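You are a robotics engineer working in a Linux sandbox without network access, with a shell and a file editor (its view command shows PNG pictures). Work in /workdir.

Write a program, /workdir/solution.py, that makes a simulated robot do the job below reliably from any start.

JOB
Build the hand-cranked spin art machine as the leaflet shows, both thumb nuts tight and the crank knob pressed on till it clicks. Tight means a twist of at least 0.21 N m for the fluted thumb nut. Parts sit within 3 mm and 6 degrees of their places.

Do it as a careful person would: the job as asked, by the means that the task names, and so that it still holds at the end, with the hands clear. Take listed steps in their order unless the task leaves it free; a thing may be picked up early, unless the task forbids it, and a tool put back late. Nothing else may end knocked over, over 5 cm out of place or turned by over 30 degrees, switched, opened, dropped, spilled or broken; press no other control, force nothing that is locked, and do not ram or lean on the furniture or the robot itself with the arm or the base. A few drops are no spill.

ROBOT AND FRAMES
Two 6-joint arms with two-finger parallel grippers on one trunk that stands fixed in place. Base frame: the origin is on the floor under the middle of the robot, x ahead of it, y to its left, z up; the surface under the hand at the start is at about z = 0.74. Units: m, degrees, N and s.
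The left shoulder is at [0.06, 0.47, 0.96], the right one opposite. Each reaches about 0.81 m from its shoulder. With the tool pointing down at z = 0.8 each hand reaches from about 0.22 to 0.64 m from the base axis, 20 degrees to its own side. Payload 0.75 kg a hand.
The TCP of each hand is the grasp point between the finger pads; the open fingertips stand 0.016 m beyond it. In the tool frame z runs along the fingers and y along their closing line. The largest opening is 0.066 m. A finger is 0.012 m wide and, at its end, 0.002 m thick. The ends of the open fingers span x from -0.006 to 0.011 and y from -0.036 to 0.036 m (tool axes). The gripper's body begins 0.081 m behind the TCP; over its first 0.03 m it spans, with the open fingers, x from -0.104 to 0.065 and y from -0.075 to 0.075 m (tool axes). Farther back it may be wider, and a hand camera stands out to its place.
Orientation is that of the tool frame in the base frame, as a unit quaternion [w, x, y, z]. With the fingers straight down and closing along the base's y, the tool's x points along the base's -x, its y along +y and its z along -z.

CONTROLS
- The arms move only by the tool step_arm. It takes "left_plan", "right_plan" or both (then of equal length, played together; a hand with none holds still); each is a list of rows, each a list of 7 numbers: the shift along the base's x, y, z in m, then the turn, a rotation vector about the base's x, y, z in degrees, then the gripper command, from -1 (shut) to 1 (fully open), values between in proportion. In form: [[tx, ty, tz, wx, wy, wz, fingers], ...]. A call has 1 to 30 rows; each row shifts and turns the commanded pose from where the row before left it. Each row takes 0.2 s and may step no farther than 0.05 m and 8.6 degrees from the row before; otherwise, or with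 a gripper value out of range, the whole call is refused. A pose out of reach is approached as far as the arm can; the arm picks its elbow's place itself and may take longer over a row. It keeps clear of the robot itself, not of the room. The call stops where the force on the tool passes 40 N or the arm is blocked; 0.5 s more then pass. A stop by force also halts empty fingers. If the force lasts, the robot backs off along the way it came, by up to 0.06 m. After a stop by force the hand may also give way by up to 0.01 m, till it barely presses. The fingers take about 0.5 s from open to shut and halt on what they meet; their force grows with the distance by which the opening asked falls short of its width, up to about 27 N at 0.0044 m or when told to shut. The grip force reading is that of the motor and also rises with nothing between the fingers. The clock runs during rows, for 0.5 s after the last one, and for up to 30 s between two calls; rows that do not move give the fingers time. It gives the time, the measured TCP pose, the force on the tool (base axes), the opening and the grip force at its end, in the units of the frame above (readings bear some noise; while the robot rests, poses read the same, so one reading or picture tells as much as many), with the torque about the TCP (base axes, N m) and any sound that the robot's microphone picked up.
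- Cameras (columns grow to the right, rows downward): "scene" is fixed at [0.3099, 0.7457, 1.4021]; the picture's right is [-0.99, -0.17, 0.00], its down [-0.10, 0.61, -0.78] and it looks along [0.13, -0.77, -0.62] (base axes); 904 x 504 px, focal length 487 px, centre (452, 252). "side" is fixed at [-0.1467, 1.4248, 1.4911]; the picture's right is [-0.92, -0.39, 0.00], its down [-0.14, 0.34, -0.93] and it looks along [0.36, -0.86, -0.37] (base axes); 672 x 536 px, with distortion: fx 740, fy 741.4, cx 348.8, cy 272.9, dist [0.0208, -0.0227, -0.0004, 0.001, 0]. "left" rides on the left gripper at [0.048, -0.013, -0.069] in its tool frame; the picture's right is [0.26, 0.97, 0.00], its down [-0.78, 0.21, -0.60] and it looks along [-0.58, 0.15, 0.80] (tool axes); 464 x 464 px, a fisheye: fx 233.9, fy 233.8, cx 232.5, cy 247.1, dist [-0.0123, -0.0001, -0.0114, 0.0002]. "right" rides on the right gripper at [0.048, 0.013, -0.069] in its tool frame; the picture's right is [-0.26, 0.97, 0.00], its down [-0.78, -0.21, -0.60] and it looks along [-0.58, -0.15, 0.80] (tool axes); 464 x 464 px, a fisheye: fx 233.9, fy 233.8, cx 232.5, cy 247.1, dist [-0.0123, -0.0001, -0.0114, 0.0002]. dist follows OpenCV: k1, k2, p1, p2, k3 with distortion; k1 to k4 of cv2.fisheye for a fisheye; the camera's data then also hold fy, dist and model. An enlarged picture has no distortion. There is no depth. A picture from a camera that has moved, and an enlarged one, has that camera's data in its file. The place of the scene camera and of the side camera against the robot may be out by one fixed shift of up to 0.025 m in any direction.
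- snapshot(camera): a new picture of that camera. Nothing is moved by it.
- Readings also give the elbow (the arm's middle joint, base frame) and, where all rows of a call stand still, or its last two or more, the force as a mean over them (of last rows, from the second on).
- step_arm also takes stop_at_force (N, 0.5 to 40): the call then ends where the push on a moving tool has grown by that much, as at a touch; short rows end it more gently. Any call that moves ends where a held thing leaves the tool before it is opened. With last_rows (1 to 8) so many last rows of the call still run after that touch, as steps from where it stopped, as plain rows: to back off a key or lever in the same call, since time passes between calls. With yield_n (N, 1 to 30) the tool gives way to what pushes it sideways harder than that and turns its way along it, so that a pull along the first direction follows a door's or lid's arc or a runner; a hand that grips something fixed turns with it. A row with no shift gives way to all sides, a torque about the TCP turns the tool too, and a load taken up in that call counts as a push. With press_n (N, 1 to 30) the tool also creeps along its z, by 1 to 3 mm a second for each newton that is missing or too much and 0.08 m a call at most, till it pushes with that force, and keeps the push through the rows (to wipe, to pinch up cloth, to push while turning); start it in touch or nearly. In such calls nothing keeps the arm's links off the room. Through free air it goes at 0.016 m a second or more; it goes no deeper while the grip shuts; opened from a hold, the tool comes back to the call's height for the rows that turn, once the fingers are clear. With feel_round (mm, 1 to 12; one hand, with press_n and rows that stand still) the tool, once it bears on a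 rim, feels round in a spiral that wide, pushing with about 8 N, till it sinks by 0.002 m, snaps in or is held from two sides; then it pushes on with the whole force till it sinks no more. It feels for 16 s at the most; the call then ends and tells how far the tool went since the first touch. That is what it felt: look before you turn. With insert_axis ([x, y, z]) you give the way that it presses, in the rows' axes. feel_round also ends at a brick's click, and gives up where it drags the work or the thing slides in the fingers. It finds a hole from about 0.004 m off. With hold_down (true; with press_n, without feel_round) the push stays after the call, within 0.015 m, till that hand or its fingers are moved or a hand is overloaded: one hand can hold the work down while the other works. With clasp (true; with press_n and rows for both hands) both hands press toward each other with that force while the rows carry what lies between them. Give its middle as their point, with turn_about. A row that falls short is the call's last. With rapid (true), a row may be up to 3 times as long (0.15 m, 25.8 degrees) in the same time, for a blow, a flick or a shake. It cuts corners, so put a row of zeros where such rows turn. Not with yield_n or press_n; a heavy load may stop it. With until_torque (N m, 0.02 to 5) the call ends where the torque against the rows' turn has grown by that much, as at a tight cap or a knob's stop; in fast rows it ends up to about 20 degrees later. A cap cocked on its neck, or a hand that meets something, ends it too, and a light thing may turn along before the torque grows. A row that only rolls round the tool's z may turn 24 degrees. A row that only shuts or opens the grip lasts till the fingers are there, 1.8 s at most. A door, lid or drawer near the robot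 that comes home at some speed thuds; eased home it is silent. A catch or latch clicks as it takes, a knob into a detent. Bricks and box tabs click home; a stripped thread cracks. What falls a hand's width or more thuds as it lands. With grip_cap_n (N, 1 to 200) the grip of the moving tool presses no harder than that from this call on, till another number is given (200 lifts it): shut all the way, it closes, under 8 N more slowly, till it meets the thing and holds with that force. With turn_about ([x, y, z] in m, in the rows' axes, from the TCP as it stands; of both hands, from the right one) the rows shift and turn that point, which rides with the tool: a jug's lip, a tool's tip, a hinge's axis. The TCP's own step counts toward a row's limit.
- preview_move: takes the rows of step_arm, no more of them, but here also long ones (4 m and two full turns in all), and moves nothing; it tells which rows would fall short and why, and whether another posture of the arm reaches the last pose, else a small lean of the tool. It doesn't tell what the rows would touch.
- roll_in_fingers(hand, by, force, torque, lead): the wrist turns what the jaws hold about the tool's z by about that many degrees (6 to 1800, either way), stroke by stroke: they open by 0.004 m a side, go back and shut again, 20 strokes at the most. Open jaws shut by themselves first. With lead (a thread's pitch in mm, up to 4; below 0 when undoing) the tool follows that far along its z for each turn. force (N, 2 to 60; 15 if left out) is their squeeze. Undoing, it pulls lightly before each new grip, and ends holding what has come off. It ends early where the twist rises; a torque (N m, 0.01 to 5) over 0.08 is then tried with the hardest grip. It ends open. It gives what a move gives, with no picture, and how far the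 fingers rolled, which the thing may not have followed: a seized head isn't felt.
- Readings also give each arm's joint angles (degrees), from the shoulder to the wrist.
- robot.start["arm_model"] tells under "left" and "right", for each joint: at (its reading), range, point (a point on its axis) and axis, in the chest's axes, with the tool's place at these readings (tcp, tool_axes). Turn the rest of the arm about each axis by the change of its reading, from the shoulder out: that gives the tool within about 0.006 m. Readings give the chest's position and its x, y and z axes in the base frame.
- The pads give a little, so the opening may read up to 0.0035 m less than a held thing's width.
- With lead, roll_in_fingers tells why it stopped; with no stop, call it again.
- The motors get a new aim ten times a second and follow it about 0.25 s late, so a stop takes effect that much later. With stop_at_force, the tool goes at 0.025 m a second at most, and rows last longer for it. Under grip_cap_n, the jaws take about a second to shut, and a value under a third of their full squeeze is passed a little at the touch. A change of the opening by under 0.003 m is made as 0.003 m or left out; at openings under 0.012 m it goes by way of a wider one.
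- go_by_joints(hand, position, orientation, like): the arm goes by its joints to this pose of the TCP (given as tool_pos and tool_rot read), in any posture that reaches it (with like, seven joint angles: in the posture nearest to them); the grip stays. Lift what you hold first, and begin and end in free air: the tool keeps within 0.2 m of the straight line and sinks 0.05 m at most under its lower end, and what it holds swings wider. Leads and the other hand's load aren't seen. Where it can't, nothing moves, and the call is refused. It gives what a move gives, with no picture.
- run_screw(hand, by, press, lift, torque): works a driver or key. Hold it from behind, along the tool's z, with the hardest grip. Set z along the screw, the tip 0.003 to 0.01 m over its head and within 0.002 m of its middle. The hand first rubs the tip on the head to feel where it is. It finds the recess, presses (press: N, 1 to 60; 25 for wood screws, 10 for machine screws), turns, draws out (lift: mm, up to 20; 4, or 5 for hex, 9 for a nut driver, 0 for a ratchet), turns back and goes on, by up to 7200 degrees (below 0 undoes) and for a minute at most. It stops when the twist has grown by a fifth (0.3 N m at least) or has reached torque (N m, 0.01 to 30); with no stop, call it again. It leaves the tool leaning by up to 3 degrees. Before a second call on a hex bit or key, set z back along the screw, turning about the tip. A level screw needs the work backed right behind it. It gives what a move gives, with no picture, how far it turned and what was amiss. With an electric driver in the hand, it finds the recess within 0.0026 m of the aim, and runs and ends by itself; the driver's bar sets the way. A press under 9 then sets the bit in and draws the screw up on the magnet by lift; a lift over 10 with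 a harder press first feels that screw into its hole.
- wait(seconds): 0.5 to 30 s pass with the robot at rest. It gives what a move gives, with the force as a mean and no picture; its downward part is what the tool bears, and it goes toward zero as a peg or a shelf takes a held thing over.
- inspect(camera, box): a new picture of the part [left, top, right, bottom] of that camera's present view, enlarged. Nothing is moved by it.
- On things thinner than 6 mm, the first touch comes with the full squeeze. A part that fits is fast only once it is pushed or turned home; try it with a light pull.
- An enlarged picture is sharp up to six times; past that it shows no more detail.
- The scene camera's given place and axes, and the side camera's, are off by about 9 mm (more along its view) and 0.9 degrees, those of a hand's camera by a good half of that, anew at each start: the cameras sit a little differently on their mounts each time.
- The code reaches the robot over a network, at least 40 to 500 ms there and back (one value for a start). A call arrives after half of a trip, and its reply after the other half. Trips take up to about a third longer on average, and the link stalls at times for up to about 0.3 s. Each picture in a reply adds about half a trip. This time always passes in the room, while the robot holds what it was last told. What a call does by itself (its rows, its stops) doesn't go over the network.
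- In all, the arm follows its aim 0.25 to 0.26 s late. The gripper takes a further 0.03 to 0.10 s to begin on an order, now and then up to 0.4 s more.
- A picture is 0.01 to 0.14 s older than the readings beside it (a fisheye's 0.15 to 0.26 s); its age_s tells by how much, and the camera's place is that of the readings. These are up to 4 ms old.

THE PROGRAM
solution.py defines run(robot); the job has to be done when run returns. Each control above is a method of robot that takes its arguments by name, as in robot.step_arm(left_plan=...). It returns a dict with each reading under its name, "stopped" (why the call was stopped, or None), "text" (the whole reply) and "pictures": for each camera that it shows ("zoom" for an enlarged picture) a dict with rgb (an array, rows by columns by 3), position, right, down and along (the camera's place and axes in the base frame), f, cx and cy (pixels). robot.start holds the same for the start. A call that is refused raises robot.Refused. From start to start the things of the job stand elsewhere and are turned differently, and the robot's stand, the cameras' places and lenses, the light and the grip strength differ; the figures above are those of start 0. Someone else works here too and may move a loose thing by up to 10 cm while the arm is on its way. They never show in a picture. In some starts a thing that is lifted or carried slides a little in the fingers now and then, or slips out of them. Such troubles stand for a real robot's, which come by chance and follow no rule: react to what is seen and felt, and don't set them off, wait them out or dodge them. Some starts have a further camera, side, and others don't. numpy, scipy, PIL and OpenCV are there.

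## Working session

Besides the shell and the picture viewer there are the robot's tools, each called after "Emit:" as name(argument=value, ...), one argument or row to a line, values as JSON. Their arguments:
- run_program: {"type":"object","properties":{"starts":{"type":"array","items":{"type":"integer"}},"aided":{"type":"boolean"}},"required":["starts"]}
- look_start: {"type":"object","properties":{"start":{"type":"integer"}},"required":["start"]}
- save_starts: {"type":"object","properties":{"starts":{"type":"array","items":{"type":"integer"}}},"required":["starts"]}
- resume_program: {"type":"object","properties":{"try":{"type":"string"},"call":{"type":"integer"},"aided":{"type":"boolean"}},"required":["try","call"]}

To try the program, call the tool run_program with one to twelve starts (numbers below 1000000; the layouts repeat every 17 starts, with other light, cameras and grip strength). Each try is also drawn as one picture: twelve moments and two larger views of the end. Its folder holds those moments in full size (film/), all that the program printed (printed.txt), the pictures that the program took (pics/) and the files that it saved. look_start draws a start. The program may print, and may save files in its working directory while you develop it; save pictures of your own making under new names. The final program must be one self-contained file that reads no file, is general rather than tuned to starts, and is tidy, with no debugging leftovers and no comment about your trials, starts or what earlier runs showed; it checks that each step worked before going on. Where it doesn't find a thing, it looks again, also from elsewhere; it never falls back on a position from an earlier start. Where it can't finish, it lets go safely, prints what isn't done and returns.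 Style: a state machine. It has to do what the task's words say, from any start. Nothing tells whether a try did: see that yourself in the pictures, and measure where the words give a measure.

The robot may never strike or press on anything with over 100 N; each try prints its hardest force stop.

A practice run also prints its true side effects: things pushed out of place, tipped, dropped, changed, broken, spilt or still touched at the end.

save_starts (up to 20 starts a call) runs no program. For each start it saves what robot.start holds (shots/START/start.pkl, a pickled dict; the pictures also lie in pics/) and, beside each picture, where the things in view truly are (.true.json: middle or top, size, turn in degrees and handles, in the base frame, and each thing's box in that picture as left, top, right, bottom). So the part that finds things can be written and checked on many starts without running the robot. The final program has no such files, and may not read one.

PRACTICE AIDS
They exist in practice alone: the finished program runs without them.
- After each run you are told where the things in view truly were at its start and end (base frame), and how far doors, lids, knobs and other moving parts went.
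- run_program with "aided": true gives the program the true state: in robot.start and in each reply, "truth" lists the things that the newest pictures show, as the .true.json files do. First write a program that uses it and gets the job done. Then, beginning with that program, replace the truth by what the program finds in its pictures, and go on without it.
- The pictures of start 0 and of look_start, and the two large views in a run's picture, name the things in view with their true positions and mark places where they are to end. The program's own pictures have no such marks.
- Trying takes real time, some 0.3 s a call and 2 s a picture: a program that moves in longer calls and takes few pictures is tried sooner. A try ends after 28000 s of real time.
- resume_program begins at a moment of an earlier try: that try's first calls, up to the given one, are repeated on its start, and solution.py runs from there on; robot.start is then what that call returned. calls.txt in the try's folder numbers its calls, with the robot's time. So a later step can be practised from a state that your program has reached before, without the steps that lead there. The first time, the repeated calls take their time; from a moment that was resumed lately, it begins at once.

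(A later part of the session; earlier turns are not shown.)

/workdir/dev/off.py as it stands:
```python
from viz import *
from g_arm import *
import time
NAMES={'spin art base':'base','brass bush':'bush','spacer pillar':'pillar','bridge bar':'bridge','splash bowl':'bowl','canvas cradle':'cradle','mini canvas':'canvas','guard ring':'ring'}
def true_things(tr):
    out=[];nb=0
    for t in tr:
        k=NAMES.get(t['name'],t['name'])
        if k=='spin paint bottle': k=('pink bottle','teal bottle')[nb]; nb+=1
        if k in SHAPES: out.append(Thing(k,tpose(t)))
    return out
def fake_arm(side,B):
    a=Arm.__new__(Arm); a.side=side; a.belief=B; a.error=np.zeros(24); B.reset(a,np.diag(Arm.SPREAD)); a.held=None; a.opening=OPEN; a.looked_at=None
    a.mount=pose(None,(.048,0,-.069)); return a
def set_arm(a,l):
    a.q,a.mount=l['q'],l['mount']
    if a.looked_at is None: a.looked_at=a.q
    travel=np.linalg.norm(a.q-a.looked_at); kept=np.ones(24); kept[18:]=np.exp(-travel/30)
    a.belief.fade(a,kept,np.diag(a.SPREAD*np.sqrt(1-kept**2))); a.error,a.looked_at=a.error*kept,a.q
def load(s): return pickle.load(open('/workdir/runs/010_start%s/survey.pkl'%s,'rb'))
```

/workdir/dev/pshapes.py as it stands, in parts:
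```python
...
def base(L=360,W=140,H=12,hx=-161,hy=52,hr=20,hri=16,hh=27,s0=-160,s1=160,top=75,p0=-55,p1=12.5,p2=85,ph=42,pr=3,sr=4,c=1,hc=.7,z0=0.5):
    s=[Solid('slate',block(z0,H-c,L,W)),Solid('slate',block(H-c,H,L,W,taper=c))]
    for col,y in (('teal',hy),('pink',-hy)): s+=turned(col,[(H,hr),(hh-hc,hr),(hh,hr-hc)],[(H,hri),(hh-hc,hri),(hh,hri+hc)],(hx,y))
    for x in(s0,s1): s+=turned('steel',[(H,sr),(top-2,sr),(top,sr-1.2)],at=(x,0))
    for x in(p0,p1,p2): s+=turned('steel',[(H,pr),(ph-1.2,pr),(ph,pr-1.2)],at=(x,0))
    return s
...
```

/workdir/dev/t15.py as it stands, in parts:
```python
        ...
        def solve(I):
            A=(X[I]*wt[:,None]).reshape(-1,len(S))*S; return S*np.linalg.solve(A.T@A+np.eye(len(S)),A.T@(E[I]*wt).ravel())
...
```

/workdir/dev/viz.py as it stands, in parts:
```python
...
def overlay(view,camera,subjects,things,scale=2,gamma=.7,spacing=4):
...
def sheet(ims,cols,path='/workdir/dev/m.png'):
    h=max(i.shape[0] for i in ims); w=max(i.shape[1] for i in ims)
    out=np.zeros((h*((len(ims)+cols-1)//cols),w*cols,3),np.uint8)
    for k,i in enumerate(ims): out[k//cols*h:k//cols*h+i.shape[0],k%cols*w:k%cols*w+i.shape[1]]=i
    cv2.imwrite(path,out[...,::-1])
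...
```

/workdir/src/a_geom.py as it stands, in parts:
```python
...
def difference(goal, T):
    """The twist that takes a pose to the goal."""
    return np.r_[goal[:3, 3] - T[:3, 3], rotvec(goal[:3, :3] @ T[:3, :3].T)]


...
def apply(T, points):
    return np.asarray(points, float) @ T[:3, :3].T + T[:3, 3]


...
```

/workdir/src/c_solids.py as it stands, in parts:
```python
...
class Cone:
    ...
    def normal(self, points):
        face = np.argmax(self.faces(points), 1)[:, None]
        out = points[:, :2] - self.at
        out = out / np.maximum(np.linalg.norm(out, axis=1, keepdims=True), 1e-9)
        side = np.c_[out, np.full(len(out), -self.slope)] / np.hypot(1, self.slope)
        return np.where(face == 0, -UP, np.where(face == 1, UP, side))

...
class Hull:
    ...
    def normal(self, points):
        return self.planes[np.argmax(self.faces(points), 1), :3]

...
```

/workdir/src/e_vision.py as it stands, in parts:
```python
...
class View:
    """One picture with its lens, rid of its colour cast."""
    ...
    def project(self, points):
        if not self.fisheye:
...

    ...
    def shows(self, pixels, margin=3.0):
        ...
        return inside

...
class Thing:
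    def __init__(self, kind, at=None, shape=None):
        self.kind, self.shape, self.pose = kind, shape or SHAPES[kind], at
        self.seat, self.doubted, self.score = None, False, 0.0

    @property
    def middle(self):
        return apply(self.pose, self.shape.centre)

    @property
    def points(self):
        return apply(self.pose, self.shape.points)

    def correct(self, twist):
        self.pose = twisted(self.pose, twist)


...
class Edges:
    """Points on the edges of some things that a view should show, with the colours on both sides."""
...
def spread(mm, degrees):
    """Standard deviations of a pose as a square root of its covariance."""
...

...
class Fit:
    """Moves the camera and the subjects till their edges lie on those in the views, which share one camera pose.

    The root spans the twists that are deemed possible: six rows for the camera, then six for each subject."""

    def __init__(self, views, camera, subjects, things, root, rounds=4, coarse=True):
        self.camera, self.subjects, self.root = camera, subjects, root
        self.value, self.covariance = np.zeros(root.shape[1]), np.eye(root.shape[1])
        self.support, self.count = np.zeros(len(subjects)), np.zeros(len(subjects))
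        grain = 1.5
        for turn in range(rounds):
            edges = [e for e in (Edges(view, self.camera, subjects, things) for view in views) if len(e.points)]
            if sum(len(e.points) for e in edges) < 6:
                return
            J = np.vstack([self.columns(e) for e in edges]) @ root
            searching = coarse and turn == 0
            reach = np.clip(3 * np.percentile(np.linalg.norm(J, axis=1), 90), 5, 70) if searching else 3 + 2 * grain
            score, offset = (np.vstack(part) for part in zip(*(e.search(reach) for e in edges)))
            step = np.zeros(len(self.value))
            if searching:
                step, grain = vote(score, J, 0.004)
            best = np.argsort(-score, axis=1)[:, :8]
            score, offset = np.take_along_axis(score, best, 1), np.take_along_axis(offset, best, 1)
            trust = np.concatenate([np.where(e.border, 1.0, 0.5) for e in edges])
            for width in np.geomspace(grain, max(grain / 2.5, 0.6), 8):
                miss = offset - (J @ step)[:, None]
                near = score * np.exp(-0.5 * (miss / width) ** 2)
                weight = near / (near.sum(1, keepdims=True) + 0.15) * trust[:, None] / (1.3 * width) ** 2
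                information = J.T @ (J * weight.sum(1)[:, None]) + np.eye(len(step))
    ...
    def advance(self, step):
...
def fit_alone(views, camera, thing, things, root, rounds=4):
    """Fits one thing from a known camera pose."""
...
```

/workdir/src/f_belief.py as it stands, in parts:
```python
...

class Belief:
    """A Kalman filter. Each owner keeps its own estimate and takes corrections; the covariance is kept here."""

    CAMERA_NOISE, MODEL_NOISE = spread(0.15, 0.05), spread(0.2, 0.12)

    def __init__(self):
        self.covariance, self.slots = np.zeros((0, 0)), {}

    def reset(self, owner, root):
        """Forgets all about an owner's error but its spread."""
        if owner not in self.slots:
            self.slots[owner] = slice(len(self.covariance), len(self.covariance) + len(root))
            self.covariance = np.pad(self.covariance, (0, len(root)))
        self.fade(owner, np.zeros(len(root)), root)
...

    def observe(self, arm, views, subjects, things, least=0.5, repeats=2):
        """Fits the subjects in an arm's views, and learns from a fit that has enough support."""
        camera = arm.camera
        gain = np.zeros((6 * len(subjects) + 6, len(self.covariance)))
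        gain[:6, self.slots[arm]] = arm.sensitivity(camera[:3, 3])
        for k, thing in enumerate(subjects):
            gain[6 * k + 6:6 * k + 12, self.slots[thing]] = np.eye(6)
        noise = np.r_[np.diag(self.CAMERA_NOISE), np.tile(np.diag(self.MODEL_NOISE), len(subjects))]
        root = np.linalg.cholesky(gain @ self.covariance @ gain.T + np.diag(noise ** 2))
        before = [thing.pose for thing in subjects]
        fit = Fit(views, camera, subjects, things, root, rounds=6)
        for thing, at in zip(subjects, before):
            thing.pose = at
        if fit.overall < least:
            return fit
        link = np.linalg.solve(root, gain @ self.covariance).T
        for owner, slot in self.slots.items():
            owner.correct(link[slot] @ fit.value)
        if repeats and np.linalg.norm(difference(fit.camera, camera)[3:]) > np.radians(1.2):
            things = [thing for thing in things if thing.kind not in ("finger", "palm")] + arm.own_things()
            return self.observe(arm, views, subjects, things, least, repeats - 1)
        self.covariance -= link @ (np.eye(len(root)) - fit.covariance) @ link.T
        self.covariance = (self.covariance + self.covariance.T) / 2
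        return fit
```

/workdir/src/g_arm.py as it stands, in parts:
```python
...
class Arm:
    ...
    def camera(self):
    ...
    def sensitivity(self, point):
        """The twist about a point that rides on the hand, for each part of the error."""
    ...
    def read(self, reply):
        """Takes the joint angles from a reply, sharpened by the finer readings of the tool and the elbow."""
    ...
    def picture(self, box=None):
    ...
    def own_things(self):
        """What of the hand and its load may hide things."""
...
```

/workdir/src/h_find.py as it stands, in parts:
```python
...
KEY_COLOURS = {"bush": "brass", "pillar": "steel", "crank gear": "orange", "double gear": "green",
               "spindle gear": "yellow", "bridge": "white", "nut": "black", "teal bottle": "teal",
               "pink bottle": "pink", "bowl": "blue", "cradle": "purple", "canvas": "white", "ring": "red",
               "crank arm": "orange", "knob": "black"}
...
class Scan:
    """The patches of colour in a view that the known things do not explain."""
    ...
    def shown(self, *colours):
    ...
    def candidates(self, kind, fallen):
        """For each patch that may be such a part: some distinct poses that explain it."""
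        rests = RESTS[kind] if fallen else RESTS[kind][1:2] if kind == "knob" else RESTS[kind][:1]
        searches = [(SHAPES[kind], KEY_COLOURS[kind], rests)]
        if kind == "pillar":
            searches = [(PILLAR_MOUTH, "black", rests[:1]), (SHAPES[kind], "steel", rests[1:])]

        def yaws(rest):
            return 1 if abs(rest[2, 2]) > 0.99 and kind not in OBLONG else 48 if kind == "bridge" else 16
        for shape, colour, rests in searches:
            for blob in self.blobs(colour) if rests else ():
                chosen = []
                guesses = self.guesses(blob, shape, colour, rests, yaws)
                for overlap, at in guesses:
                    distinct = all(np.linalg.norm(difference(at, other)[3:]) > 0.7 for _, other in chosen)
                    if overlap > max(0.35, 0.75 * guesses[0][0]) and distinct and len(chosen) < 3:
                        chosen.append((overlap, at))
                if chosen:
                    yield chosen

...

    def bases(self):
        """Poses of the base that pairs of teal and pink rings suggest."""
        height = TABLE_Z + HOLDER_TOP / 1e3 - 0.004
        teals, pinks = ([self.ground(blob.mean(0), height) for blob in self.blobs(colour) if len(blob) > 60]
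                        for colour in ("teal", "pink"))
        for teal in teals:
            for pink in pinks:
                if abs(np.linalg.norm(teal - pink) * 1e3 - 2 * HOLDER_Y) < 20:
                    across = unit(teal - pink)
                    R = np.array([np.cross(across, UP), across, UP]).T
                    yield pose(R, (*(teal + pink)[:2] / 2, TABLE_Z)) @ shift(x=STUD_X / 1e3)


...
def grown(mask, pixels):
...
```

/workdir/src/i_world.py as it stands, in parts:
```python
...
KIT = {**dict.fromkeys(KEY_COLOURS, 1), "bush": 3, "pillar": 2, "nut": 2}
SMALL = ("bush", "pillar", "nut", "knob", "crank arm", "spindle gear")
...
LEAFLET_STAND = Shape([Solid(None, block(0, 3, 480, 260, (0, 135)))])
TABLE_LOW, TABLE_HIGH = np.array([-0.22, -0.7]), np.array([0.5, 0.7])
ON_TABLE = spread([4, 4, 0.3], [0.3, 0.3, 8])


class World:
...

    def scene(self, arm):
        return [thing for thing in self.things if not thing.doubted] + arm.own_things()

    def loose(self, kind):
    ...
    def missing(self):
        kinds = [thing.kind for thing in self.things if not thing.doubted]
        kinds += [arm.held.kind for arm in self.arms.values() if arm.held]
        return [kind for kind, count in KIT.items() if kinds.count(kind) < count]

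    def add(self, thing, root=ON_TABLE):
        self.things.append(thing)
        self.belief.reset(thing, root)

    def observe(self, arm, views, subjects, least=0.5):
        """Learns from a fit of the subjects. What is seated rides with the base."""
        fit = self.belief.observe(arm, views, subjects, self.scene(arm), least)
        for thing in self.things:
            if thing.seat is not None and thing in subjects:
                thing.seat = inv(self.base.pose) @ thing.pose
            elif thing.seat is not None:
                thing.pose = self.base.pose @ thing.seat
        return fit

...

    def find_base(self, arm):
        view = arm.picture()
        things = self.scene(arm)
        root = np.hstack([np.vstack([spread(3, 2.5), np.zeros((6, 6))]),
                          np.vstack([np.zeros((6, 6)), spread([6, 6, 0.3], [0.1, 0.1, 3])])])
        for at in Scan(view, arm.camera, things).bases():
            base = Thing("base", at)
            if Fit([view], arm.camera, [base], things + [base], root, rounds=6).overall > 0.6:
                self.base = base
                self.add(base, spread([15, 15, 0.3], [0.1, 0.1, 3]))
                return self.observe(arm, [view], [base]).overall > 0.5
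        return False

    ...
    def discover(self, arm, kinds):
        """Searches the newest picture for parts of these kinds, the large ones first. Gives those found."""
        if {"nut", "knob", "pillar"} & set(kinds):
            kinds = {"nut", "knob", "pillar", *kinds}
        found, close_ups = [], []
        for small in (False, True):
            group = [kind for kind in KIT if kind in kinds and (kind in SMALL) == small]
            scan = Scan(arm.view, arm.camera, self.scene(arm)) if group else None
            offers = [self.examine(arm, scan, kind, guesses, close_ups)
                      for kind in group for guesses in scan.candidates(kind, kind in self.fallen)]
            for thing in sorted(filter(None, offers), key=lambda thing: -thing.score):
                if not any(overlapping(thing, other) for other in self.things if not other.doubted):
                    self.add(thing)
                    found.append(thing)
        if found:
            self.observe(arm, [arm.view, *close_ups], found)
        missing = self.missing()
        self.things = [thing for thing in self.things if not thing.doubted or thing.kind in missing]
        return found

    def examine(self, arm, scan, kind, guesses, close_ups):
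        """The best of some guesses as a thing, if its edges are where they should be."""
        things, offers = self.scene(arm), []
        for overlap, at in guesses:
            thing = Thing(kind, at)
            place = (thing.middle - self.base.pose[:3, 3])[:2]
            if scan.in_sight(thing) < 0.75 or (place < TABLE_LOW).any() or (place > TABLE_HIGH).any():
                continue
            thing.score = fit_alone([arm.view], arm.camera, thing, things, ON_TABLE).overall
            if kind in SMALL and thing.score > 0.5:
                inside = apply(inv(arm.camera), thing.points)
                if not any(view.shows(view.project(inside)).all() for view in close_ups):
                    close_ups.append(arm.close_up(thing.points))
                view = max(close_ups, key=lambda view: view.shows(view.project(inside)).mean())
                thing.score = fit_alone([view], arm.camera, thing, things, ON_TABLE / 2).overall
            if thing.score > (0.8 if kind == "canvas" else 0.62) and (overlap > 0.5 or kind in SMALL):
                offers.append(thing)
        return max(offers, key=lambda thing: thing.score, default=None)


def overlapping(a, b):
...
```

View /workdir/dev/m.png

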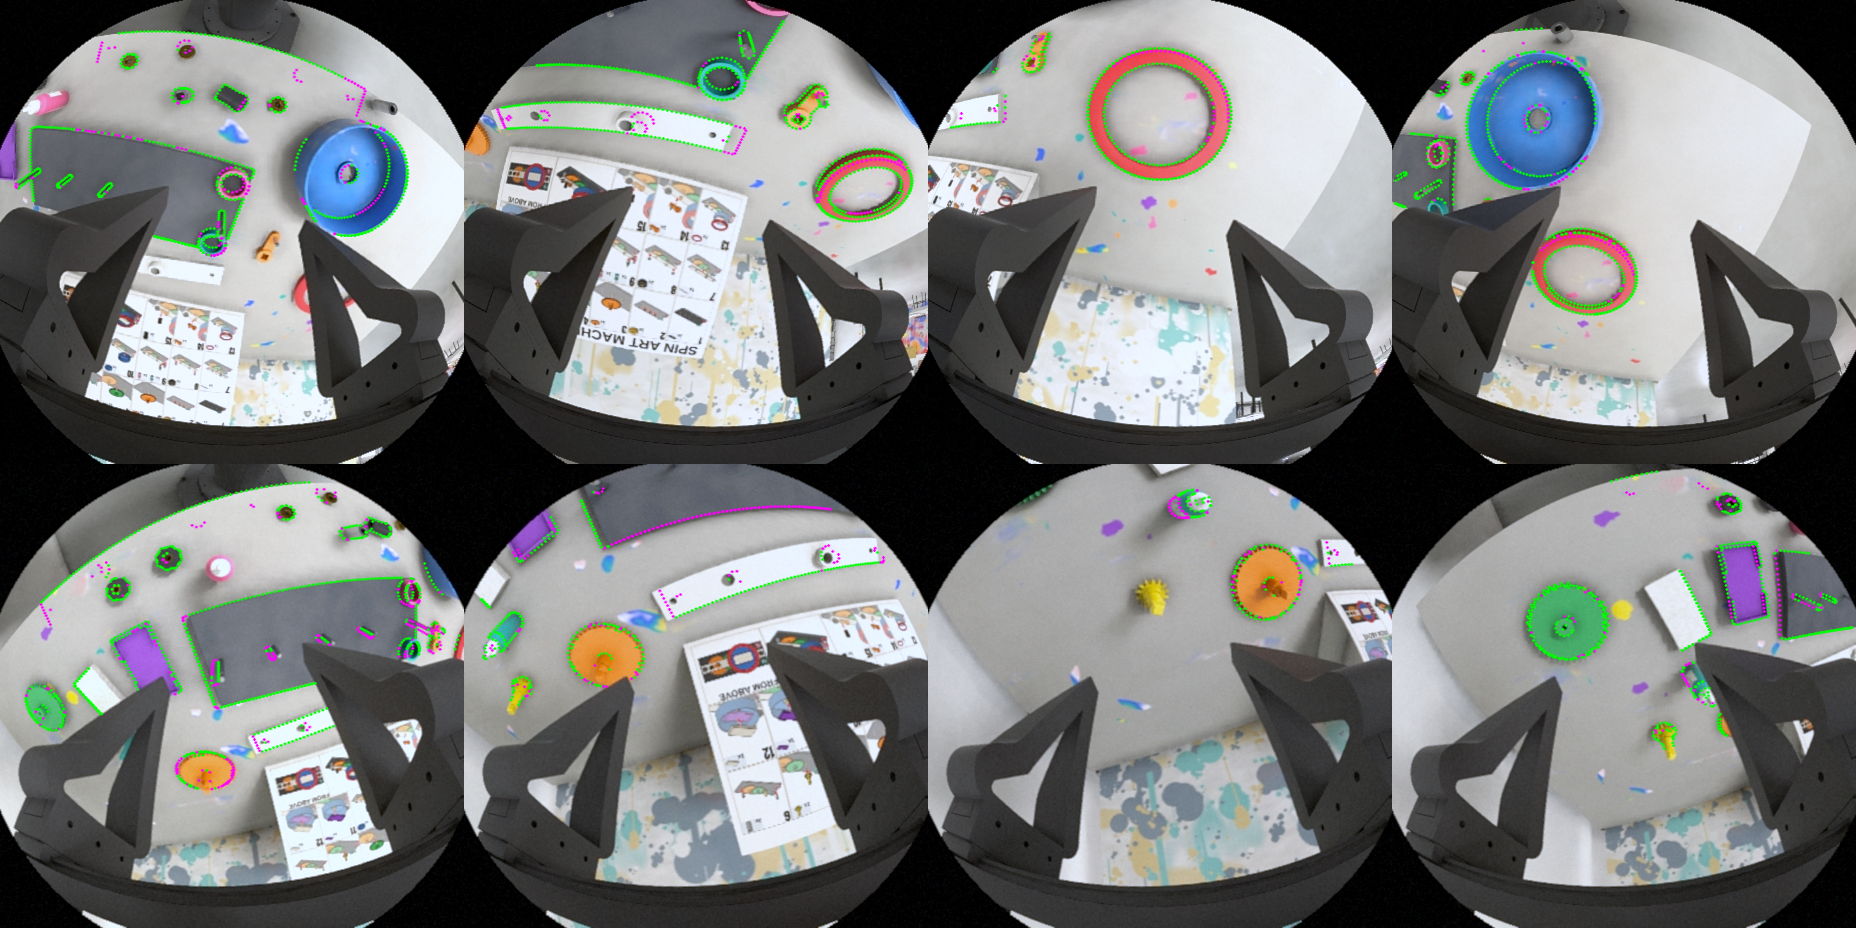

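```bash
cd /workdir; python - <<'E'
p='src/f_belief.py'; s=open(p).read()
s=s.replace('''        before = [thing.pose for thing in subjects]
        fit = Fit(views, camera, subjects, things, root, rounds=6)
        for thing, at in zip(subjects, before):
            thing.pose = at
        if fit.overall < least:
''','''        before, fits = [thing.pose for thing in subjects], []
        for start in np.vstack([np.zeros(len(root)), np.random.default_rng(0).normal(0, 0.7, (8, len(root)))]):
            fits.append(Fit(views, camera, subjects, things, root, 6, start))
            for thing, at in zip(subjects, before):
                thing.pose = at
            if fits[-1].overall > 0.85 or fits[0].sway < 4:
                break
        fit = max(fits, key=lambda fit: fit.overall)
        if fit.overall < least:
''')
s=s.replace('''            things = [thing for thing in things if thing.kind not in ("finger", "palm")] + arm.own_things()
''','')
s=s.replace('fits.append(Fit(views, camera, subjects, things, root, 6, start))','fits.append(Fit(views, camera, subjects, things, root, 6, start, arm.own_things()))')
open(p,'w').write(s)
p='src/e_vision.py'; s=open(p).read()
s=s.replace('''    The root spans the twists that are deemed possible: six rows for the camera, then six for each subject."""

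    def __init__(self, views, camera, subjects, things, root, rounds=4, coarse=True):
        self.camera, self.subjects, self.root = camera, subjects, root
''','''    The root spans the twists that are deemed possible: six rows for the camera, then six for each subject.
    The riders are things that move with the camera."""

    def __init__(self, views, camera, subjects, things, root, rounds=4, start=0.0, riders=()):
        self.camera, self.subjects, self.root, self.sway = camera, subjects, root, 0.0
''')
s=s.replace('''        grain = 1.5
        for turn in range(rounds):
            edges = [e for e in (Edges(view, self.camera, subjects, things) for view in views) if len(e.points)]
''','''        self.advance(self.value + start)
        grain = 1.5
        for turn in range(rounds):
            scene = things + [Thing(rider.kind, self.camera @ inv(camera) @ rider.pose, rider.shape) for rider in riders]
            edges = [e for e in (Edges(view, self.camera, subjects, scene) for view in views) if len(e.points)]
''')
s=s.replace('''            searching = coarse and turn == 0
            reach = np.clip(3 * np.percentile(np.linalg.norm(J, axis=1), 90), 5, 70) if searching else 3 + 2 * grain
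''','''            self.sway = np.percentile(np.linalg.norm(J, axis=1), 90)
            reach = 3 + 2 * grain if turn else np.clip(3 * self.sway, 5, 70)
''')
s=s.replace("            if searching:\n","            if not turn:\n")
open(p,'w').write(s)
p='src/i_world.py'; s=open(p).read()
s=s.replace('''    def scene(self, arm):
        return [thing for thing in self.things if not thing.doubted] + arm.own_things()
''','''    @property
    def certain(self):
        return [thing for thing in self.things if not thing.doubted]

    def scene(self, arm):
        return self.certain + arm.own_things()
''')
s=s.replace("self.belief.observe(arm, views, subjects, self.scene(arm), least)","self.belief.observe(arm, views, subjects, self.certain, least)")
s=s.replace("kinds = [thing.kind for thing in self.things if not thing.doubted]","kinds = [thing.kind for thing in self.certain]")
s=s.replace("for other in self.things if not other.doubted):","for other in self.certain):")
s=s.replace("if Fit([view], arm.camera, [base], things + [base], root, rounds=6).overall > 0.6:","if Fit([view], arm.camera, [base], self.things + [base], root, 6, riders=arm.own_things()).overall > 0.6:")
s=s.replace('''        things = self.scene(arm)
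        root = np.hstack''','''        root = np.hstack''').replace("for at in Scan(view, arm.camera, things).bases():","for at in Scan(view, arm.camera, self.scene(arm)).bases():")
s=s.replace("np.array([-0.22, -0.7])","np.array([-0.25, -0.7])")
s=s.replace('''ON_TABLE = spread([4, 4, 0.3], [0.3, 0.3, 8])
''','''

def on_table(thing):
    """How far off a part may be that was found on the table."""
    wide = 3 + 50 * thing.shape.radius
    return spread([wide, wide, 0.3], [0.3, 0.3, {"nut": 15, "spindle gear": 10}.get(thing.kind, 4 if wide > 6 else 8)])
''')
s=s.replace("def add(self, thing, root=ON_TABLE):","def add(self, thing, root):").replace("self.add(thing)\n","self.add(thing, on_table(thing))\n")
s=s.replace("things, ON_TABLE).overall","things, on_table(thing)).overall").replace("things, ON_TABLE / 2).overall","things, on_table(thing) / 2).overall")
s=s.replace('''            if thing.score > (0.8 if kind == "canvas" else 0.62) and (overlap > 0.5 or kind in SMALL):
''','''            if thing.score > 0.62 and (KEY_COLOURS[kind] != "white" or scan.stands_out(thing)):
''')
s=s.replace("for overlap, at in guesses:","for at in guesses:")
open(p,'w').write(s)
p='src/h_find.py'; s=open(p).read()
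s=s.replace('''                    distinct = all(np.linalg.norm(difference(at, other)[3:]) > 0.7 for _, other in chosen)
''','''                    distinct = all(np.linalg.norm(difference(at, other)[3:]) > 0.7 for other in chosen)
''').replace("chosen.append((overlap, at))","chosen.append(at)")
s=s.replace('''    def bases(self):''','''    def stands_out(self, thing):
        """Whether a white thing is brighter than the table nearly all round."""
        rim = thing.points[thing.points[:, 2] > thing.middle[2] - 0.003]
        pixels = self.view.project(apply(inv(self.camera), rim))
        inside = np.zeros(self.usable.shape, np.uint8)
        cv2.fillConvexPoly(inside, cv2.convexHull(np.int32(np.rint(pixels))), 1)
        round_it = grown(inside, 8) & ~grown(inside, 4) & self.usable & self.shown("table")
        level = np.median(self.value[(inside > 0) & self.usable])
        return round_it.sum() > 50 and np.mean(self.value[round_it] < 0.94 * level) > 0.8

    def bases(self):''')
open(p,'w').write(s)
E
cd dev; OMP_NUM_THREADS=1 python t28.py 0 7 10 12 16 20 2>&1
```

```text
808 289 174
0 base True leaf 0 False leaf 1 True missing ['pink bottle'] zooms [12] 10.0 s
    base 0/0.0, bowl 81/3.1, knob 89, bush 87/2.4, bush 80/1.6, pillar 80/1.4, bush 78/1.7, crank arm 62, bridge 96/1.5 y-1, ring 88/2.9, pillar 81/3.7, cradle 94/2.9 y-1, crank gear 84/3.9, double gear 83/5.6, nut 88, nut 85, teal bottle 89/3.0, spindle gear 68/5.2, canvas 100/3.2 y180
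7 base True leaf 0 True doubt 1 ['knob', 'crank arm'] doubt 2 ['knob'] doubt 3 ['knob'] doubt 5 ['crank gear'] doubt 6 ['double gear', 'spindle gear'] doubt 7 ['double gear'] missing [] zooms [15] 18.3 s
    base 0/0.0, bowl 93/3.2, bush 100/1.7, bush 97/1.4, nut 93, bush 80/1.0, pillar 79/1.2, bridge 99/0.6 y-1, ring 87/1.4, crank arm 75, knob 92, canvas 95/2.0 y-0, pink bottle 73/1.8, nut 93, pillar 80/1.6, cradle 92/7.0 y180, teal bottle 86/6.5, crank gear 80/6.0, spindle gear 76/5.8, double gear 83/4.0
10 base True leaf 0 True missing ['bush', 'nut'] zooms [14] 11.1 s
    base 0/0.0, bowl 95/4.2, bush 91/1.8, nut 87, pillar 86/1.9, knob 86, pillar 86/1.7, bush 70/2.6, knob 62, bridge 98/1.8 y0, ring 87/3.3, crank arm 75, canvas 100/3.5 y-180, pink bottle 97/2.7, cradle 92/2.5 y-1, crank gear 89/4.4, teal bottle 84/3.0, double gear 93/4.0, spindle gear 72/3.7
12 base True leaf 0 False leaf 1 True missing ['bridge', 'ring'] zooms [13] 9.6 s
    base 0/0.0, crank gear 89/2.2, canvas 69/651.5 y-111!!, bush 100/1.2, bush 96/1.6, bush 80/1.5, crank arm 67, canvas 76/515.9 y-111!!, pillar 65/4.1, bowl 86/1.5, canvas 100/1.4 y0, cradle 93/1.3 y180, pink bottle 93/1.1, teal bottle 69/1.3, nut 92, nut 92, knob 90, pillar 80/1.1, double gear 86/1.5, spindle gear 79/1.7
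16 base True leaf 0 False leaf 1 True missing ['teal bottle'] zooms [15] 13.7 s
    base 0/0.0, bowl 83/1.8, canvas 80/660.5 y88!!, bush 100/2.2, nut 86, knob 85, bush 85/1.2, crank arm 62, ring 87/2.1, cradle 95/1.6 y-0, pink bottle 90/1.2, canvas 85/2.9 y-0, crank gear 77/5.5, bush 100/1.6, pillar 95/1.0, nut 95, pillar 93/13.7!!, pillar 86/1.1, bridge 98/1.3 y-0, spindle gear 66/3.5, double gear 87/2.4, knob 76
20 base True leaf 0 False leaf 1 True doubt 3 ['crank arm'] doubt 4 ['crank arm'] doubt 5 ['crank gear', 'crank arm'] doubt 6 ['crank arm', 'canvas', 'crank gear', 'double gear'] doubt 7 ['crank arm', 'crank gear'] missing ['pillar', 'crank gear', 'crank arm'] zooms [13] 20.2 s
    base 0/0.0, bowl 91/4.6, canvas 80/588.8 y-163!!, bush 95/2.6, pillar 94/1.9, knob 89, bush 81/1.6, ring 82/13.7!!, canvas 70/470.8 y-164!!, crank arm 81, canvas 100/7.1 y1, teal bottle 66/7.5, nut 95, nut 88, bush 86/6.9, double gear 89/23.5!!, crank gear 81/21.4!!, spindle gear 68/22.6!!, cradle 87/7.5 y-179, pink bottle 79/8.4!!, bridge 70/467.7 y179!!, knob 67
```

View /workdir/dev/m.png

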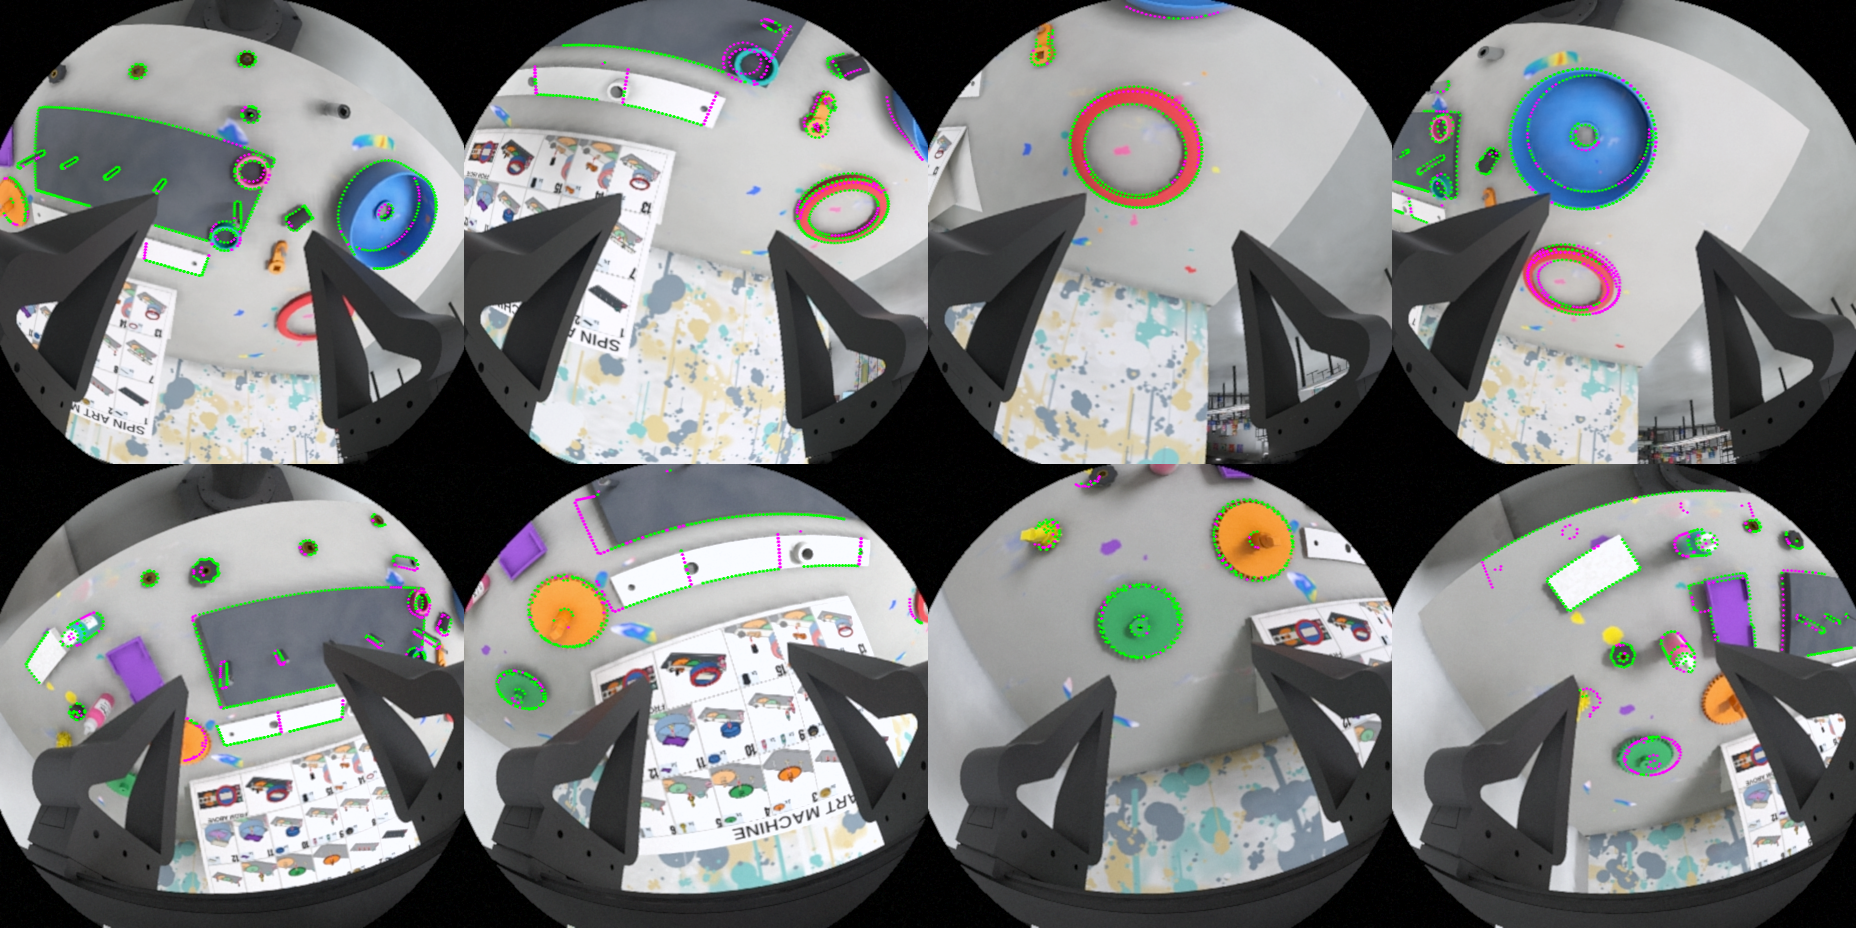

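```bash
cd /workdir; python - <<'E'
p='src/f_belief.py'; s=open(p).read()
a=s.index('    def observe(')
s=s[:a]+'''    def observe(self, arm, views, subjects, things, repeats=2):
        """Fits the subjects in an arm's views and learns from those that fit well. Gives these."""
        camera = arm.camera
        gain = np.zeros((6 * len(subjects) + 6, len(self.covariance)))
        gain[:6, self.slots[arm]] = arm.sensitivity(camera[:3, 3])
        noise = [np.diag(spread(0.15, 0.05))]
        for k, thing in enumerate(subjects):
            gain[6 * k + 6:6 * k + 12, self.slots[thing]] = np.eye(6)
            blur = 0.002 * np.linalg.norm(thing.middle - camera[:3, 3])
            noise.append(np.repeat([blur, blur / thing.shape.radius], 3))
        root = np.linalg.cholesky(gain @ self.covariance @ gain.T + np.diag(np.concatenate(noise) ** 2))
        before, fits = [thing.pose for thing in subjects], []
        for start in np.vstack([np.zeros(len(root)), np.random.default_rng(0).normal(0, 0.7, (6, len(root)))]):
            fits.append(Fit(views, camera, subjects, things, root, 6, start, arm.own_things()))
            for thing, at in zip(subjects, before):
                thing.pose = at
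            if fits[-1].overall > 0.8 or fits[0].sway < 5:
                break
        fit = max(fits, key=lambda fit: fit.overall)
        for thing, support in zip(subjects, fit.support):
            thing.score = support
        good = [thing for thing, count in zip(subjects, fit.count) if thing.score > GOOD_FIT and count >= 12]
        if len(good) < len(subjects):
            return self.observe(arm, views, good, things, repeats) if good else []
        link = np.linalg.solve(root, gain @ self.covariance).T
        for owner, slot in self.slots.items():
            owner.correct(link[slot] @ fit.value)
        if repeats and np.linalg.norm(difference(fit.camera, camera)[3:]) > np.radians(1.2):
            return self.observe(arm, views, subjects, things, repeats - 1)
        self.covariance -= link @ (np.eye(len(root)) - fit.covariance) @ link.T
        self.covariance = (self.covariance + self.covariance.T) / 2
        return subjects
'''
s=s.replace('''    CAMERA_NOISE, MODEL_NOISE = spread(0.15, 0.05), spread(0.2, 0.12)

''','').replace('''class Belief:''','''GOOD_FIT = 0.6


class Belief:''')
open(p,'w').write(s)
p='src/i_world.py'; s=open(p).read()
a=s.index('    def observe('); b=s.index('    def find_base(')
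s=s[:a]+'''    def observe(self, arm, views, subjects):
        """Learns from a fit of the subjects and gives those that fit. What is seated rides with the base."""
        seen = self.belief.observe(arm, views, subjects, self.certain) if subjects else []
        for thing in self.things:
            if thing.seat is not None and thing in seen:
                thing.seat = inv(self.base.pose) @ thing.pose
            elif thing.seat is not None:
                thing.pose = self.base.pose @ thing.seat
        return seen

    def look(self, arm):
        """Takes a picture, learns from the loose things in it and doubts those that it should show but doesn't."""
        view = arm.picture()
        near = [thing for thing in self.certain if thing.seat is None and view.shows(arm.pixels(thing.points)).mean() > 0.25
                and np.linalg.norm(thing.middle - arm.camera[:3, 3]) < 0.38 + thing.shape.radius]
        seen = self.observe(arm, [view], [thing for thing in near if thing is self.base])
        parts = [thing for thing in near if thing.kind in KIT]
        seen += self.observe(arm, [view], parts)
        for thing in parts:
            if thing not in seen:
                again = Thing(thing.kind, thing.pose)
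                others = [other for other in self.scene(arm) if other is not thing]
                fit = fit_alone([view], arm.camera, again, others, on_table(thing))
                if fit.count[0] >= 20 and fit.overall > GOOD_FIT + 0.1:
                    thing.pose = again.pose
                    self.belief.reset(thing, on_table(thing) / 2)
                thing.doubted = fit.count[0] >= 20 and fit.overall < GOOD_FIT - 0.1
        return seen

'''+s[b:]
s=s.replace("return self.observe(arm, [view], [base]).overall > 0.5","return bool(self.observe(arm, [view], [base]))")
s=s.replace('''            if thing.score > 0.62 and (KEY_COLOURS[kind] != "white" or scan.stands_out(thing)):
''','''            if thing.score > 0.82 and scan.stands_out(thing) if KEY_COLOURS[kind] == "white" else thing.score > GOOD_FIT:
''')
s=s.replace('''                if not any(overlapping(thing, other) for other in self.certain):
''','''                rivals = [other for other in self.certain if overlapping(thing, other)]
                if all(other.kind in KIT and other.seat is None and other.score < thing.score - 0.1 for other in rivals):
                    self.things = [other for other in self.things if other not in rivals]
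''')
open(p,'w').write(s)
p='src/h_find.py'; s=open(p).read()
s=s.replace('''        round_it = grown(inside, 8) & ~grown(inside, 4) & self.usable & self.shown("table")
        level = np.median(self.value[(inside > 0) & self.usable])
        return round_it.sum() > 50 and np.mean(self.value[round_it] < 0.94 * level) > 0.8
''','''        round_it = grown(inside, 7) & ~grown(inside, 3)
        level = np.median(self.value[inside > 0])
        return np.mean((self.value[round_it] < 0.95 * level) & (self.usable | self.shown("paper"))[round_it]) > 0.8
''')
open(p,'w').write(s)
E
cd dev; OMP_NUM_THREADS=1 python t28.py 0 7 10 16 20 12 2>&1
```

```text
808 289 174
0 base True leaf 0 False leaf 1 True doubt 6 ['spindle gear'] doubt 7 ['spindle gear'] missing ['pink bottle'] zooms [12] 10.2 s
    base 82/0.0, bowl 85/4.7, knob 100, bush 100/4.4, bush 91/3.6, pillar 97/3.0, bush 94/2.7, crank arm 100, bridge 83/1.1 y-1, ring 90/4.0, pillar 92/5.1, cradle 89/8.1 y-1!!, double gear 30/9.0!!, crank gear 81/4.4, nut 96, nut 86, teal bottle 68/7.1, canvas 100/9.6 y180!!, spindle gear 66/5.6
7 base True leaf 0 True doubt 1 ['knob', 'crank arm'] doubt 2 ['knob', 'crank arm'] doubt 3 ['knob'] doubt 5 ['nut'] doubt 6 ['nut', 'spindle gear', 'cradle'] doubt 7 ['pink bottle', 'nut', 'teal bottle'] missing ['pink bottle'] zooms [21] 11.0 s
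    base 32/0.0, bowl 10/15.5!!, bush 100/1.2, bush 0/1.5, nut 93, bush 100/0.1, pillar 100/1.1, bridge 99/16.9 y-3!!, ring 91/17.4!!, crank arm 81, bush 99/18.1!!, knob 92, canvas 55/0.9 y-3, double gear 20/16.8!!, crank gear 0/18.4!!, pink bottle 9/1.1, pillar 73/0.7, cradle 94/28.2 y178!!, spindle gear 8/16.4!!, teal bottle 90/12.6!!, nut 96
10 base True leaf 0 True doubt 5 ['crank gear'] missing ['bush', 'nut'] zooms [14] 9.2 s
    base 89/0.0, bowl 92/4.8, bush 100/2.6, nut 20, pillar 90/3.1, knob 90, pillar 100/3.4, bush 95/3.7, knob 48, bridge 0/3.0 y0, ring 90/3.8, crank arm 76, canvas 100/6.1 y-179, pink bottle 84/5.7, cradle 85/6.3 y-0, teal bottle 51/9.1!!, double gear 29/5.4, crank gear 27/9.3!!, spindle gear 28/13.9!!
16 base True leaf 0 False leaf 1 True missing ['teal bottle'] zooms [12] 9.9 s
    base 92/0.0, bowl 83/1.8, bush 99/2.2, nut 89, knob 99, bush 100/1.7, crank arm 84, bridge 88/1.8 y0, ring 89/2.0, cradle 90/2.3 y-0, crank gear 81/3.1, pink bottle 76/2.0, pillar 100/2.1, nut 94, pillar 92/1.4, bush 58/2.5, knob 61, spindle gear 90/3.1, canvas 100/3.1 y-0, double gear 87/2.6, knob 73
20 base True leaf 0 False leaf 1 True doubt 6 ['nut'] doubt 7 ['nut'] missing ['pillar', 'nut'] zooms [15] 11.5 s
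    base 92/0.0, bowl 85/4.0, crank gear 49/4.4, bush 95/3.0, pillar 100/3.2, knob 97, bush 87/1.6, ring 86/5.8, crank arm 76, canvas 94/4.8 y-179, teal bottle 67/5.6, nut 82, nut 35, bush 86/5.2, bridge 0/11.5 y-0!!, double gear 58/11.4!!, spindle gear 33/11.0!!, knob 34, cradle 92/5.1 y0, pink bottle 79/5.6, knob 66
12 base True leaf 0 False leaf 1 True missing [] zooms [12] 9.4 s
    base 89/0.0, crank gear 100/2.3, bush 92/1.2, bush 72/2.4, bush 100/1.9, crank arm 74, bridge 50/2.6 y0, ring 84/2.5, pillar 66/2.1, bowl 85/1.4, canvas 100/2.5 y0, cradle 88/1.5 y-0, pink bottle 71/1.4, teal bottle 62/1.4, nut 87, nut 78, knob 95, pillar 83/1.3, double gear 86/2.4, spindle gear 85/3.1
```

View /workdir/dev/m.png

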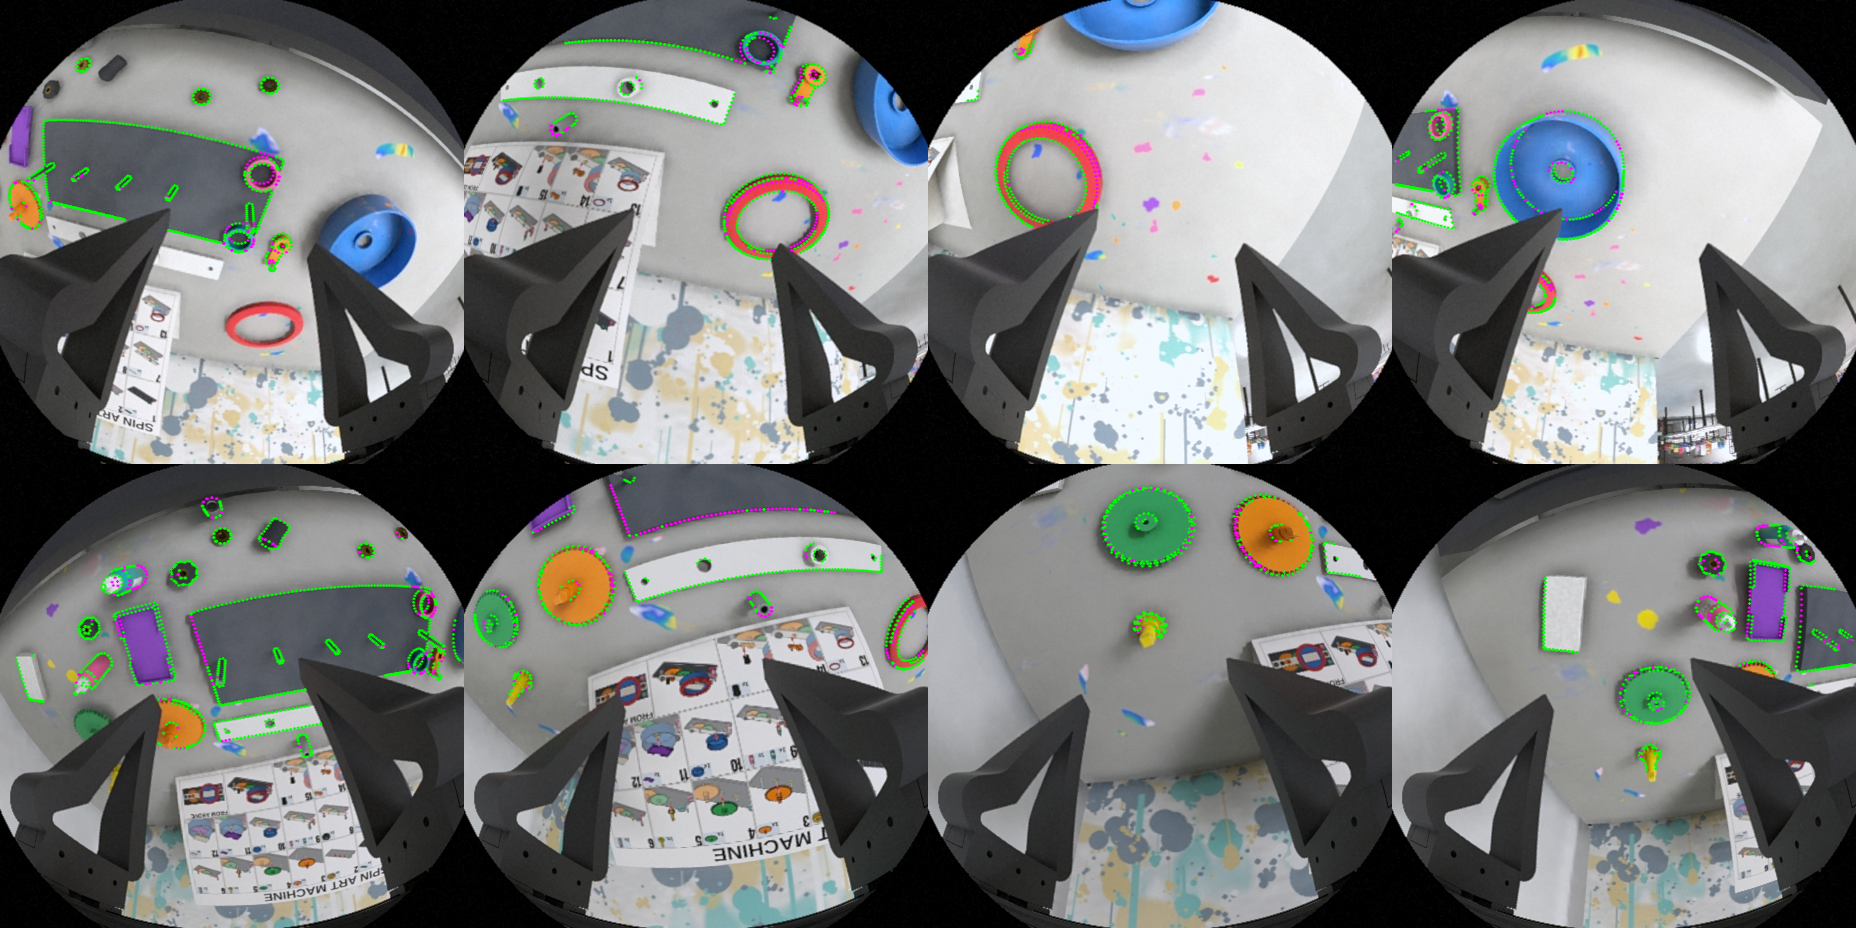

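```bash
cd /workdir/dev; cat > t29.py <<'E'
from off import *
ims=[]
for s in (12,7,0):
    tr,log=load(s); TT=true_things(tr); B=Belief(); arms={k:fake_arm(k,B) for k in SIDES}
    base=TT[0]; B.reset(base,spread([.3,.3,.3],[.1,.1,.3]))
    for n in (0,1,3,4,5,7):
        l=log[n]; a=arms[l['side']]; set_arm(a,l); v=View(l['p']); B.observe(a,[v],[base],[base])
        root=np.vstack([spread(5,1),np.zeros((6,6))])
        fs=[Fit([v],a.camera,[base],[base],root,8,st,a.own_things()) for st in np.random.default_rng(0).normal(0,.6,(8,6))]
        f=max(fs,key=lambda f:f.overall); print(s,n,'%.2f'%base.score,np.array([f.overall for f in fs]),difference(f.camera,a.camera)*[1e3,1e3,1e3,57,57,57])
        if n in(0,4):
            im=overlay(v,f.camera,[base],[base]+a.own_things(),scale=3,gamma=.7,spacing=7); ims.append(im[250:850,:1000] if n==0 else im[250:850,400:1392])
sheet(ims,2)
E
OMP_NUM_THREADS=1 python t29.py
```

```text
12 0 0.89 [0.91 0.89 0.9  0.9  0.89 0.91 0.91 0.9 ] [-0.31  0.26 -0.35 -0.06 -0.05  0.03]
12 1 0.59 [0.81 0.86 0.88 0.86 0.88 0.83 0.87 0.89] [ 2.91  3.71 -2.97  0.14  0.85 -1.43]
12 3 0.92 [0.92 0.93 0.93 0.93 0.92 0.93 0.93 0.93] [-1.24  0.97  2.63  0.1   0.1   0.13]
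12 4 0.82 [0.8  0.83 0.82 0.83 0.81 0.79 0.82 0.84] [-0.35 -0.57 -0.35  0.07 -0.08  0.04]
12 5 0.97 [0.98 0.98 0.98 0.98 0.98 0.98 0.98 0.98] [ 0.19 -0.42 -3.17 -0.04  0.17 -0.02]
12 7 0.91 [0.89 0.81 0.81 0.81 0.8  0.89 0.8  0.8 ] [-2.78 -1.31  3.95 -0.26  0.04 -0.18]
7 0 0.92 [0.92 0.94 0.94 0.94 0.92 0.92 0.94 0.94] [-0.31 -0.06 -0.07  0.   -0.05  0.02]
7 1 0.76 [0.77 0.74 0.75 0.77 0.75 0.77 0.77 0.76] [-1.17  0.08 -0.14 -0.04 -0.23 -0.09]
7 3 0.93 [0.92 0.93 0.92 0.94 0.93 0.92 0.93 0.93] [-4.5   0.23  2.33  0.28  0.01  0.55]
7 4 0.92 [0.91 0.73 0.93 0.91 0.93 0.91 0.91 0.93] [-0.45  0.22  0.31 -0.03 -0.04  0.03]
7 5 0.99 [0.99 0.99 0.99 0.99 0.99 0.99 0.99 0.99] [-0.56  0.59 -0.28 -0.08 -0.16 -0.06]
7 7 0.98 [0.98 0.98 0.98 0.98 0.98 0.98 0.98 0.98] [-1.05 -1.6   3.65 -0.07  0.25 -0.  ]
0 0 0.85 [0.84 0.84 0.86 0.88 0.85 0.84 0.87 0.85] [ 0.05 -0.16  0.5   0.01  0.05  0.02]
0 1 0.97 [0.97 0.97 0.97 0.97 0.97 0.97 0.95 0.97] [ 1.96 -0.07  0.9  -0.09  0.43 -0.08]
0 3 0.97 [0.98 0.98 0.98 0.98 0.98 0.98 0.98 0.98] [ 0.2   0.61  2.14  0.12  0.01 -0.06]
0 4 0.83 [0.84 0.83 0.83 0.83 0.83 0.84 0.84 0.73] [ 1.14 -0.26  0.67  0.04  0.23  0.01]
0 5 0.74 [0.97 0.96 0.97 0.97 0.96 0.96 0.96 0.96] [-0.54  0.66 -5.42  0.57 -0.06 -0.  ]
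0 7 0.83 [0.94 0.82 0.95 0.83 0.94 0.82 0.83 0.82] [-3.45 -4.68 -0.86 -0.99 -0.81 -0.19]
```

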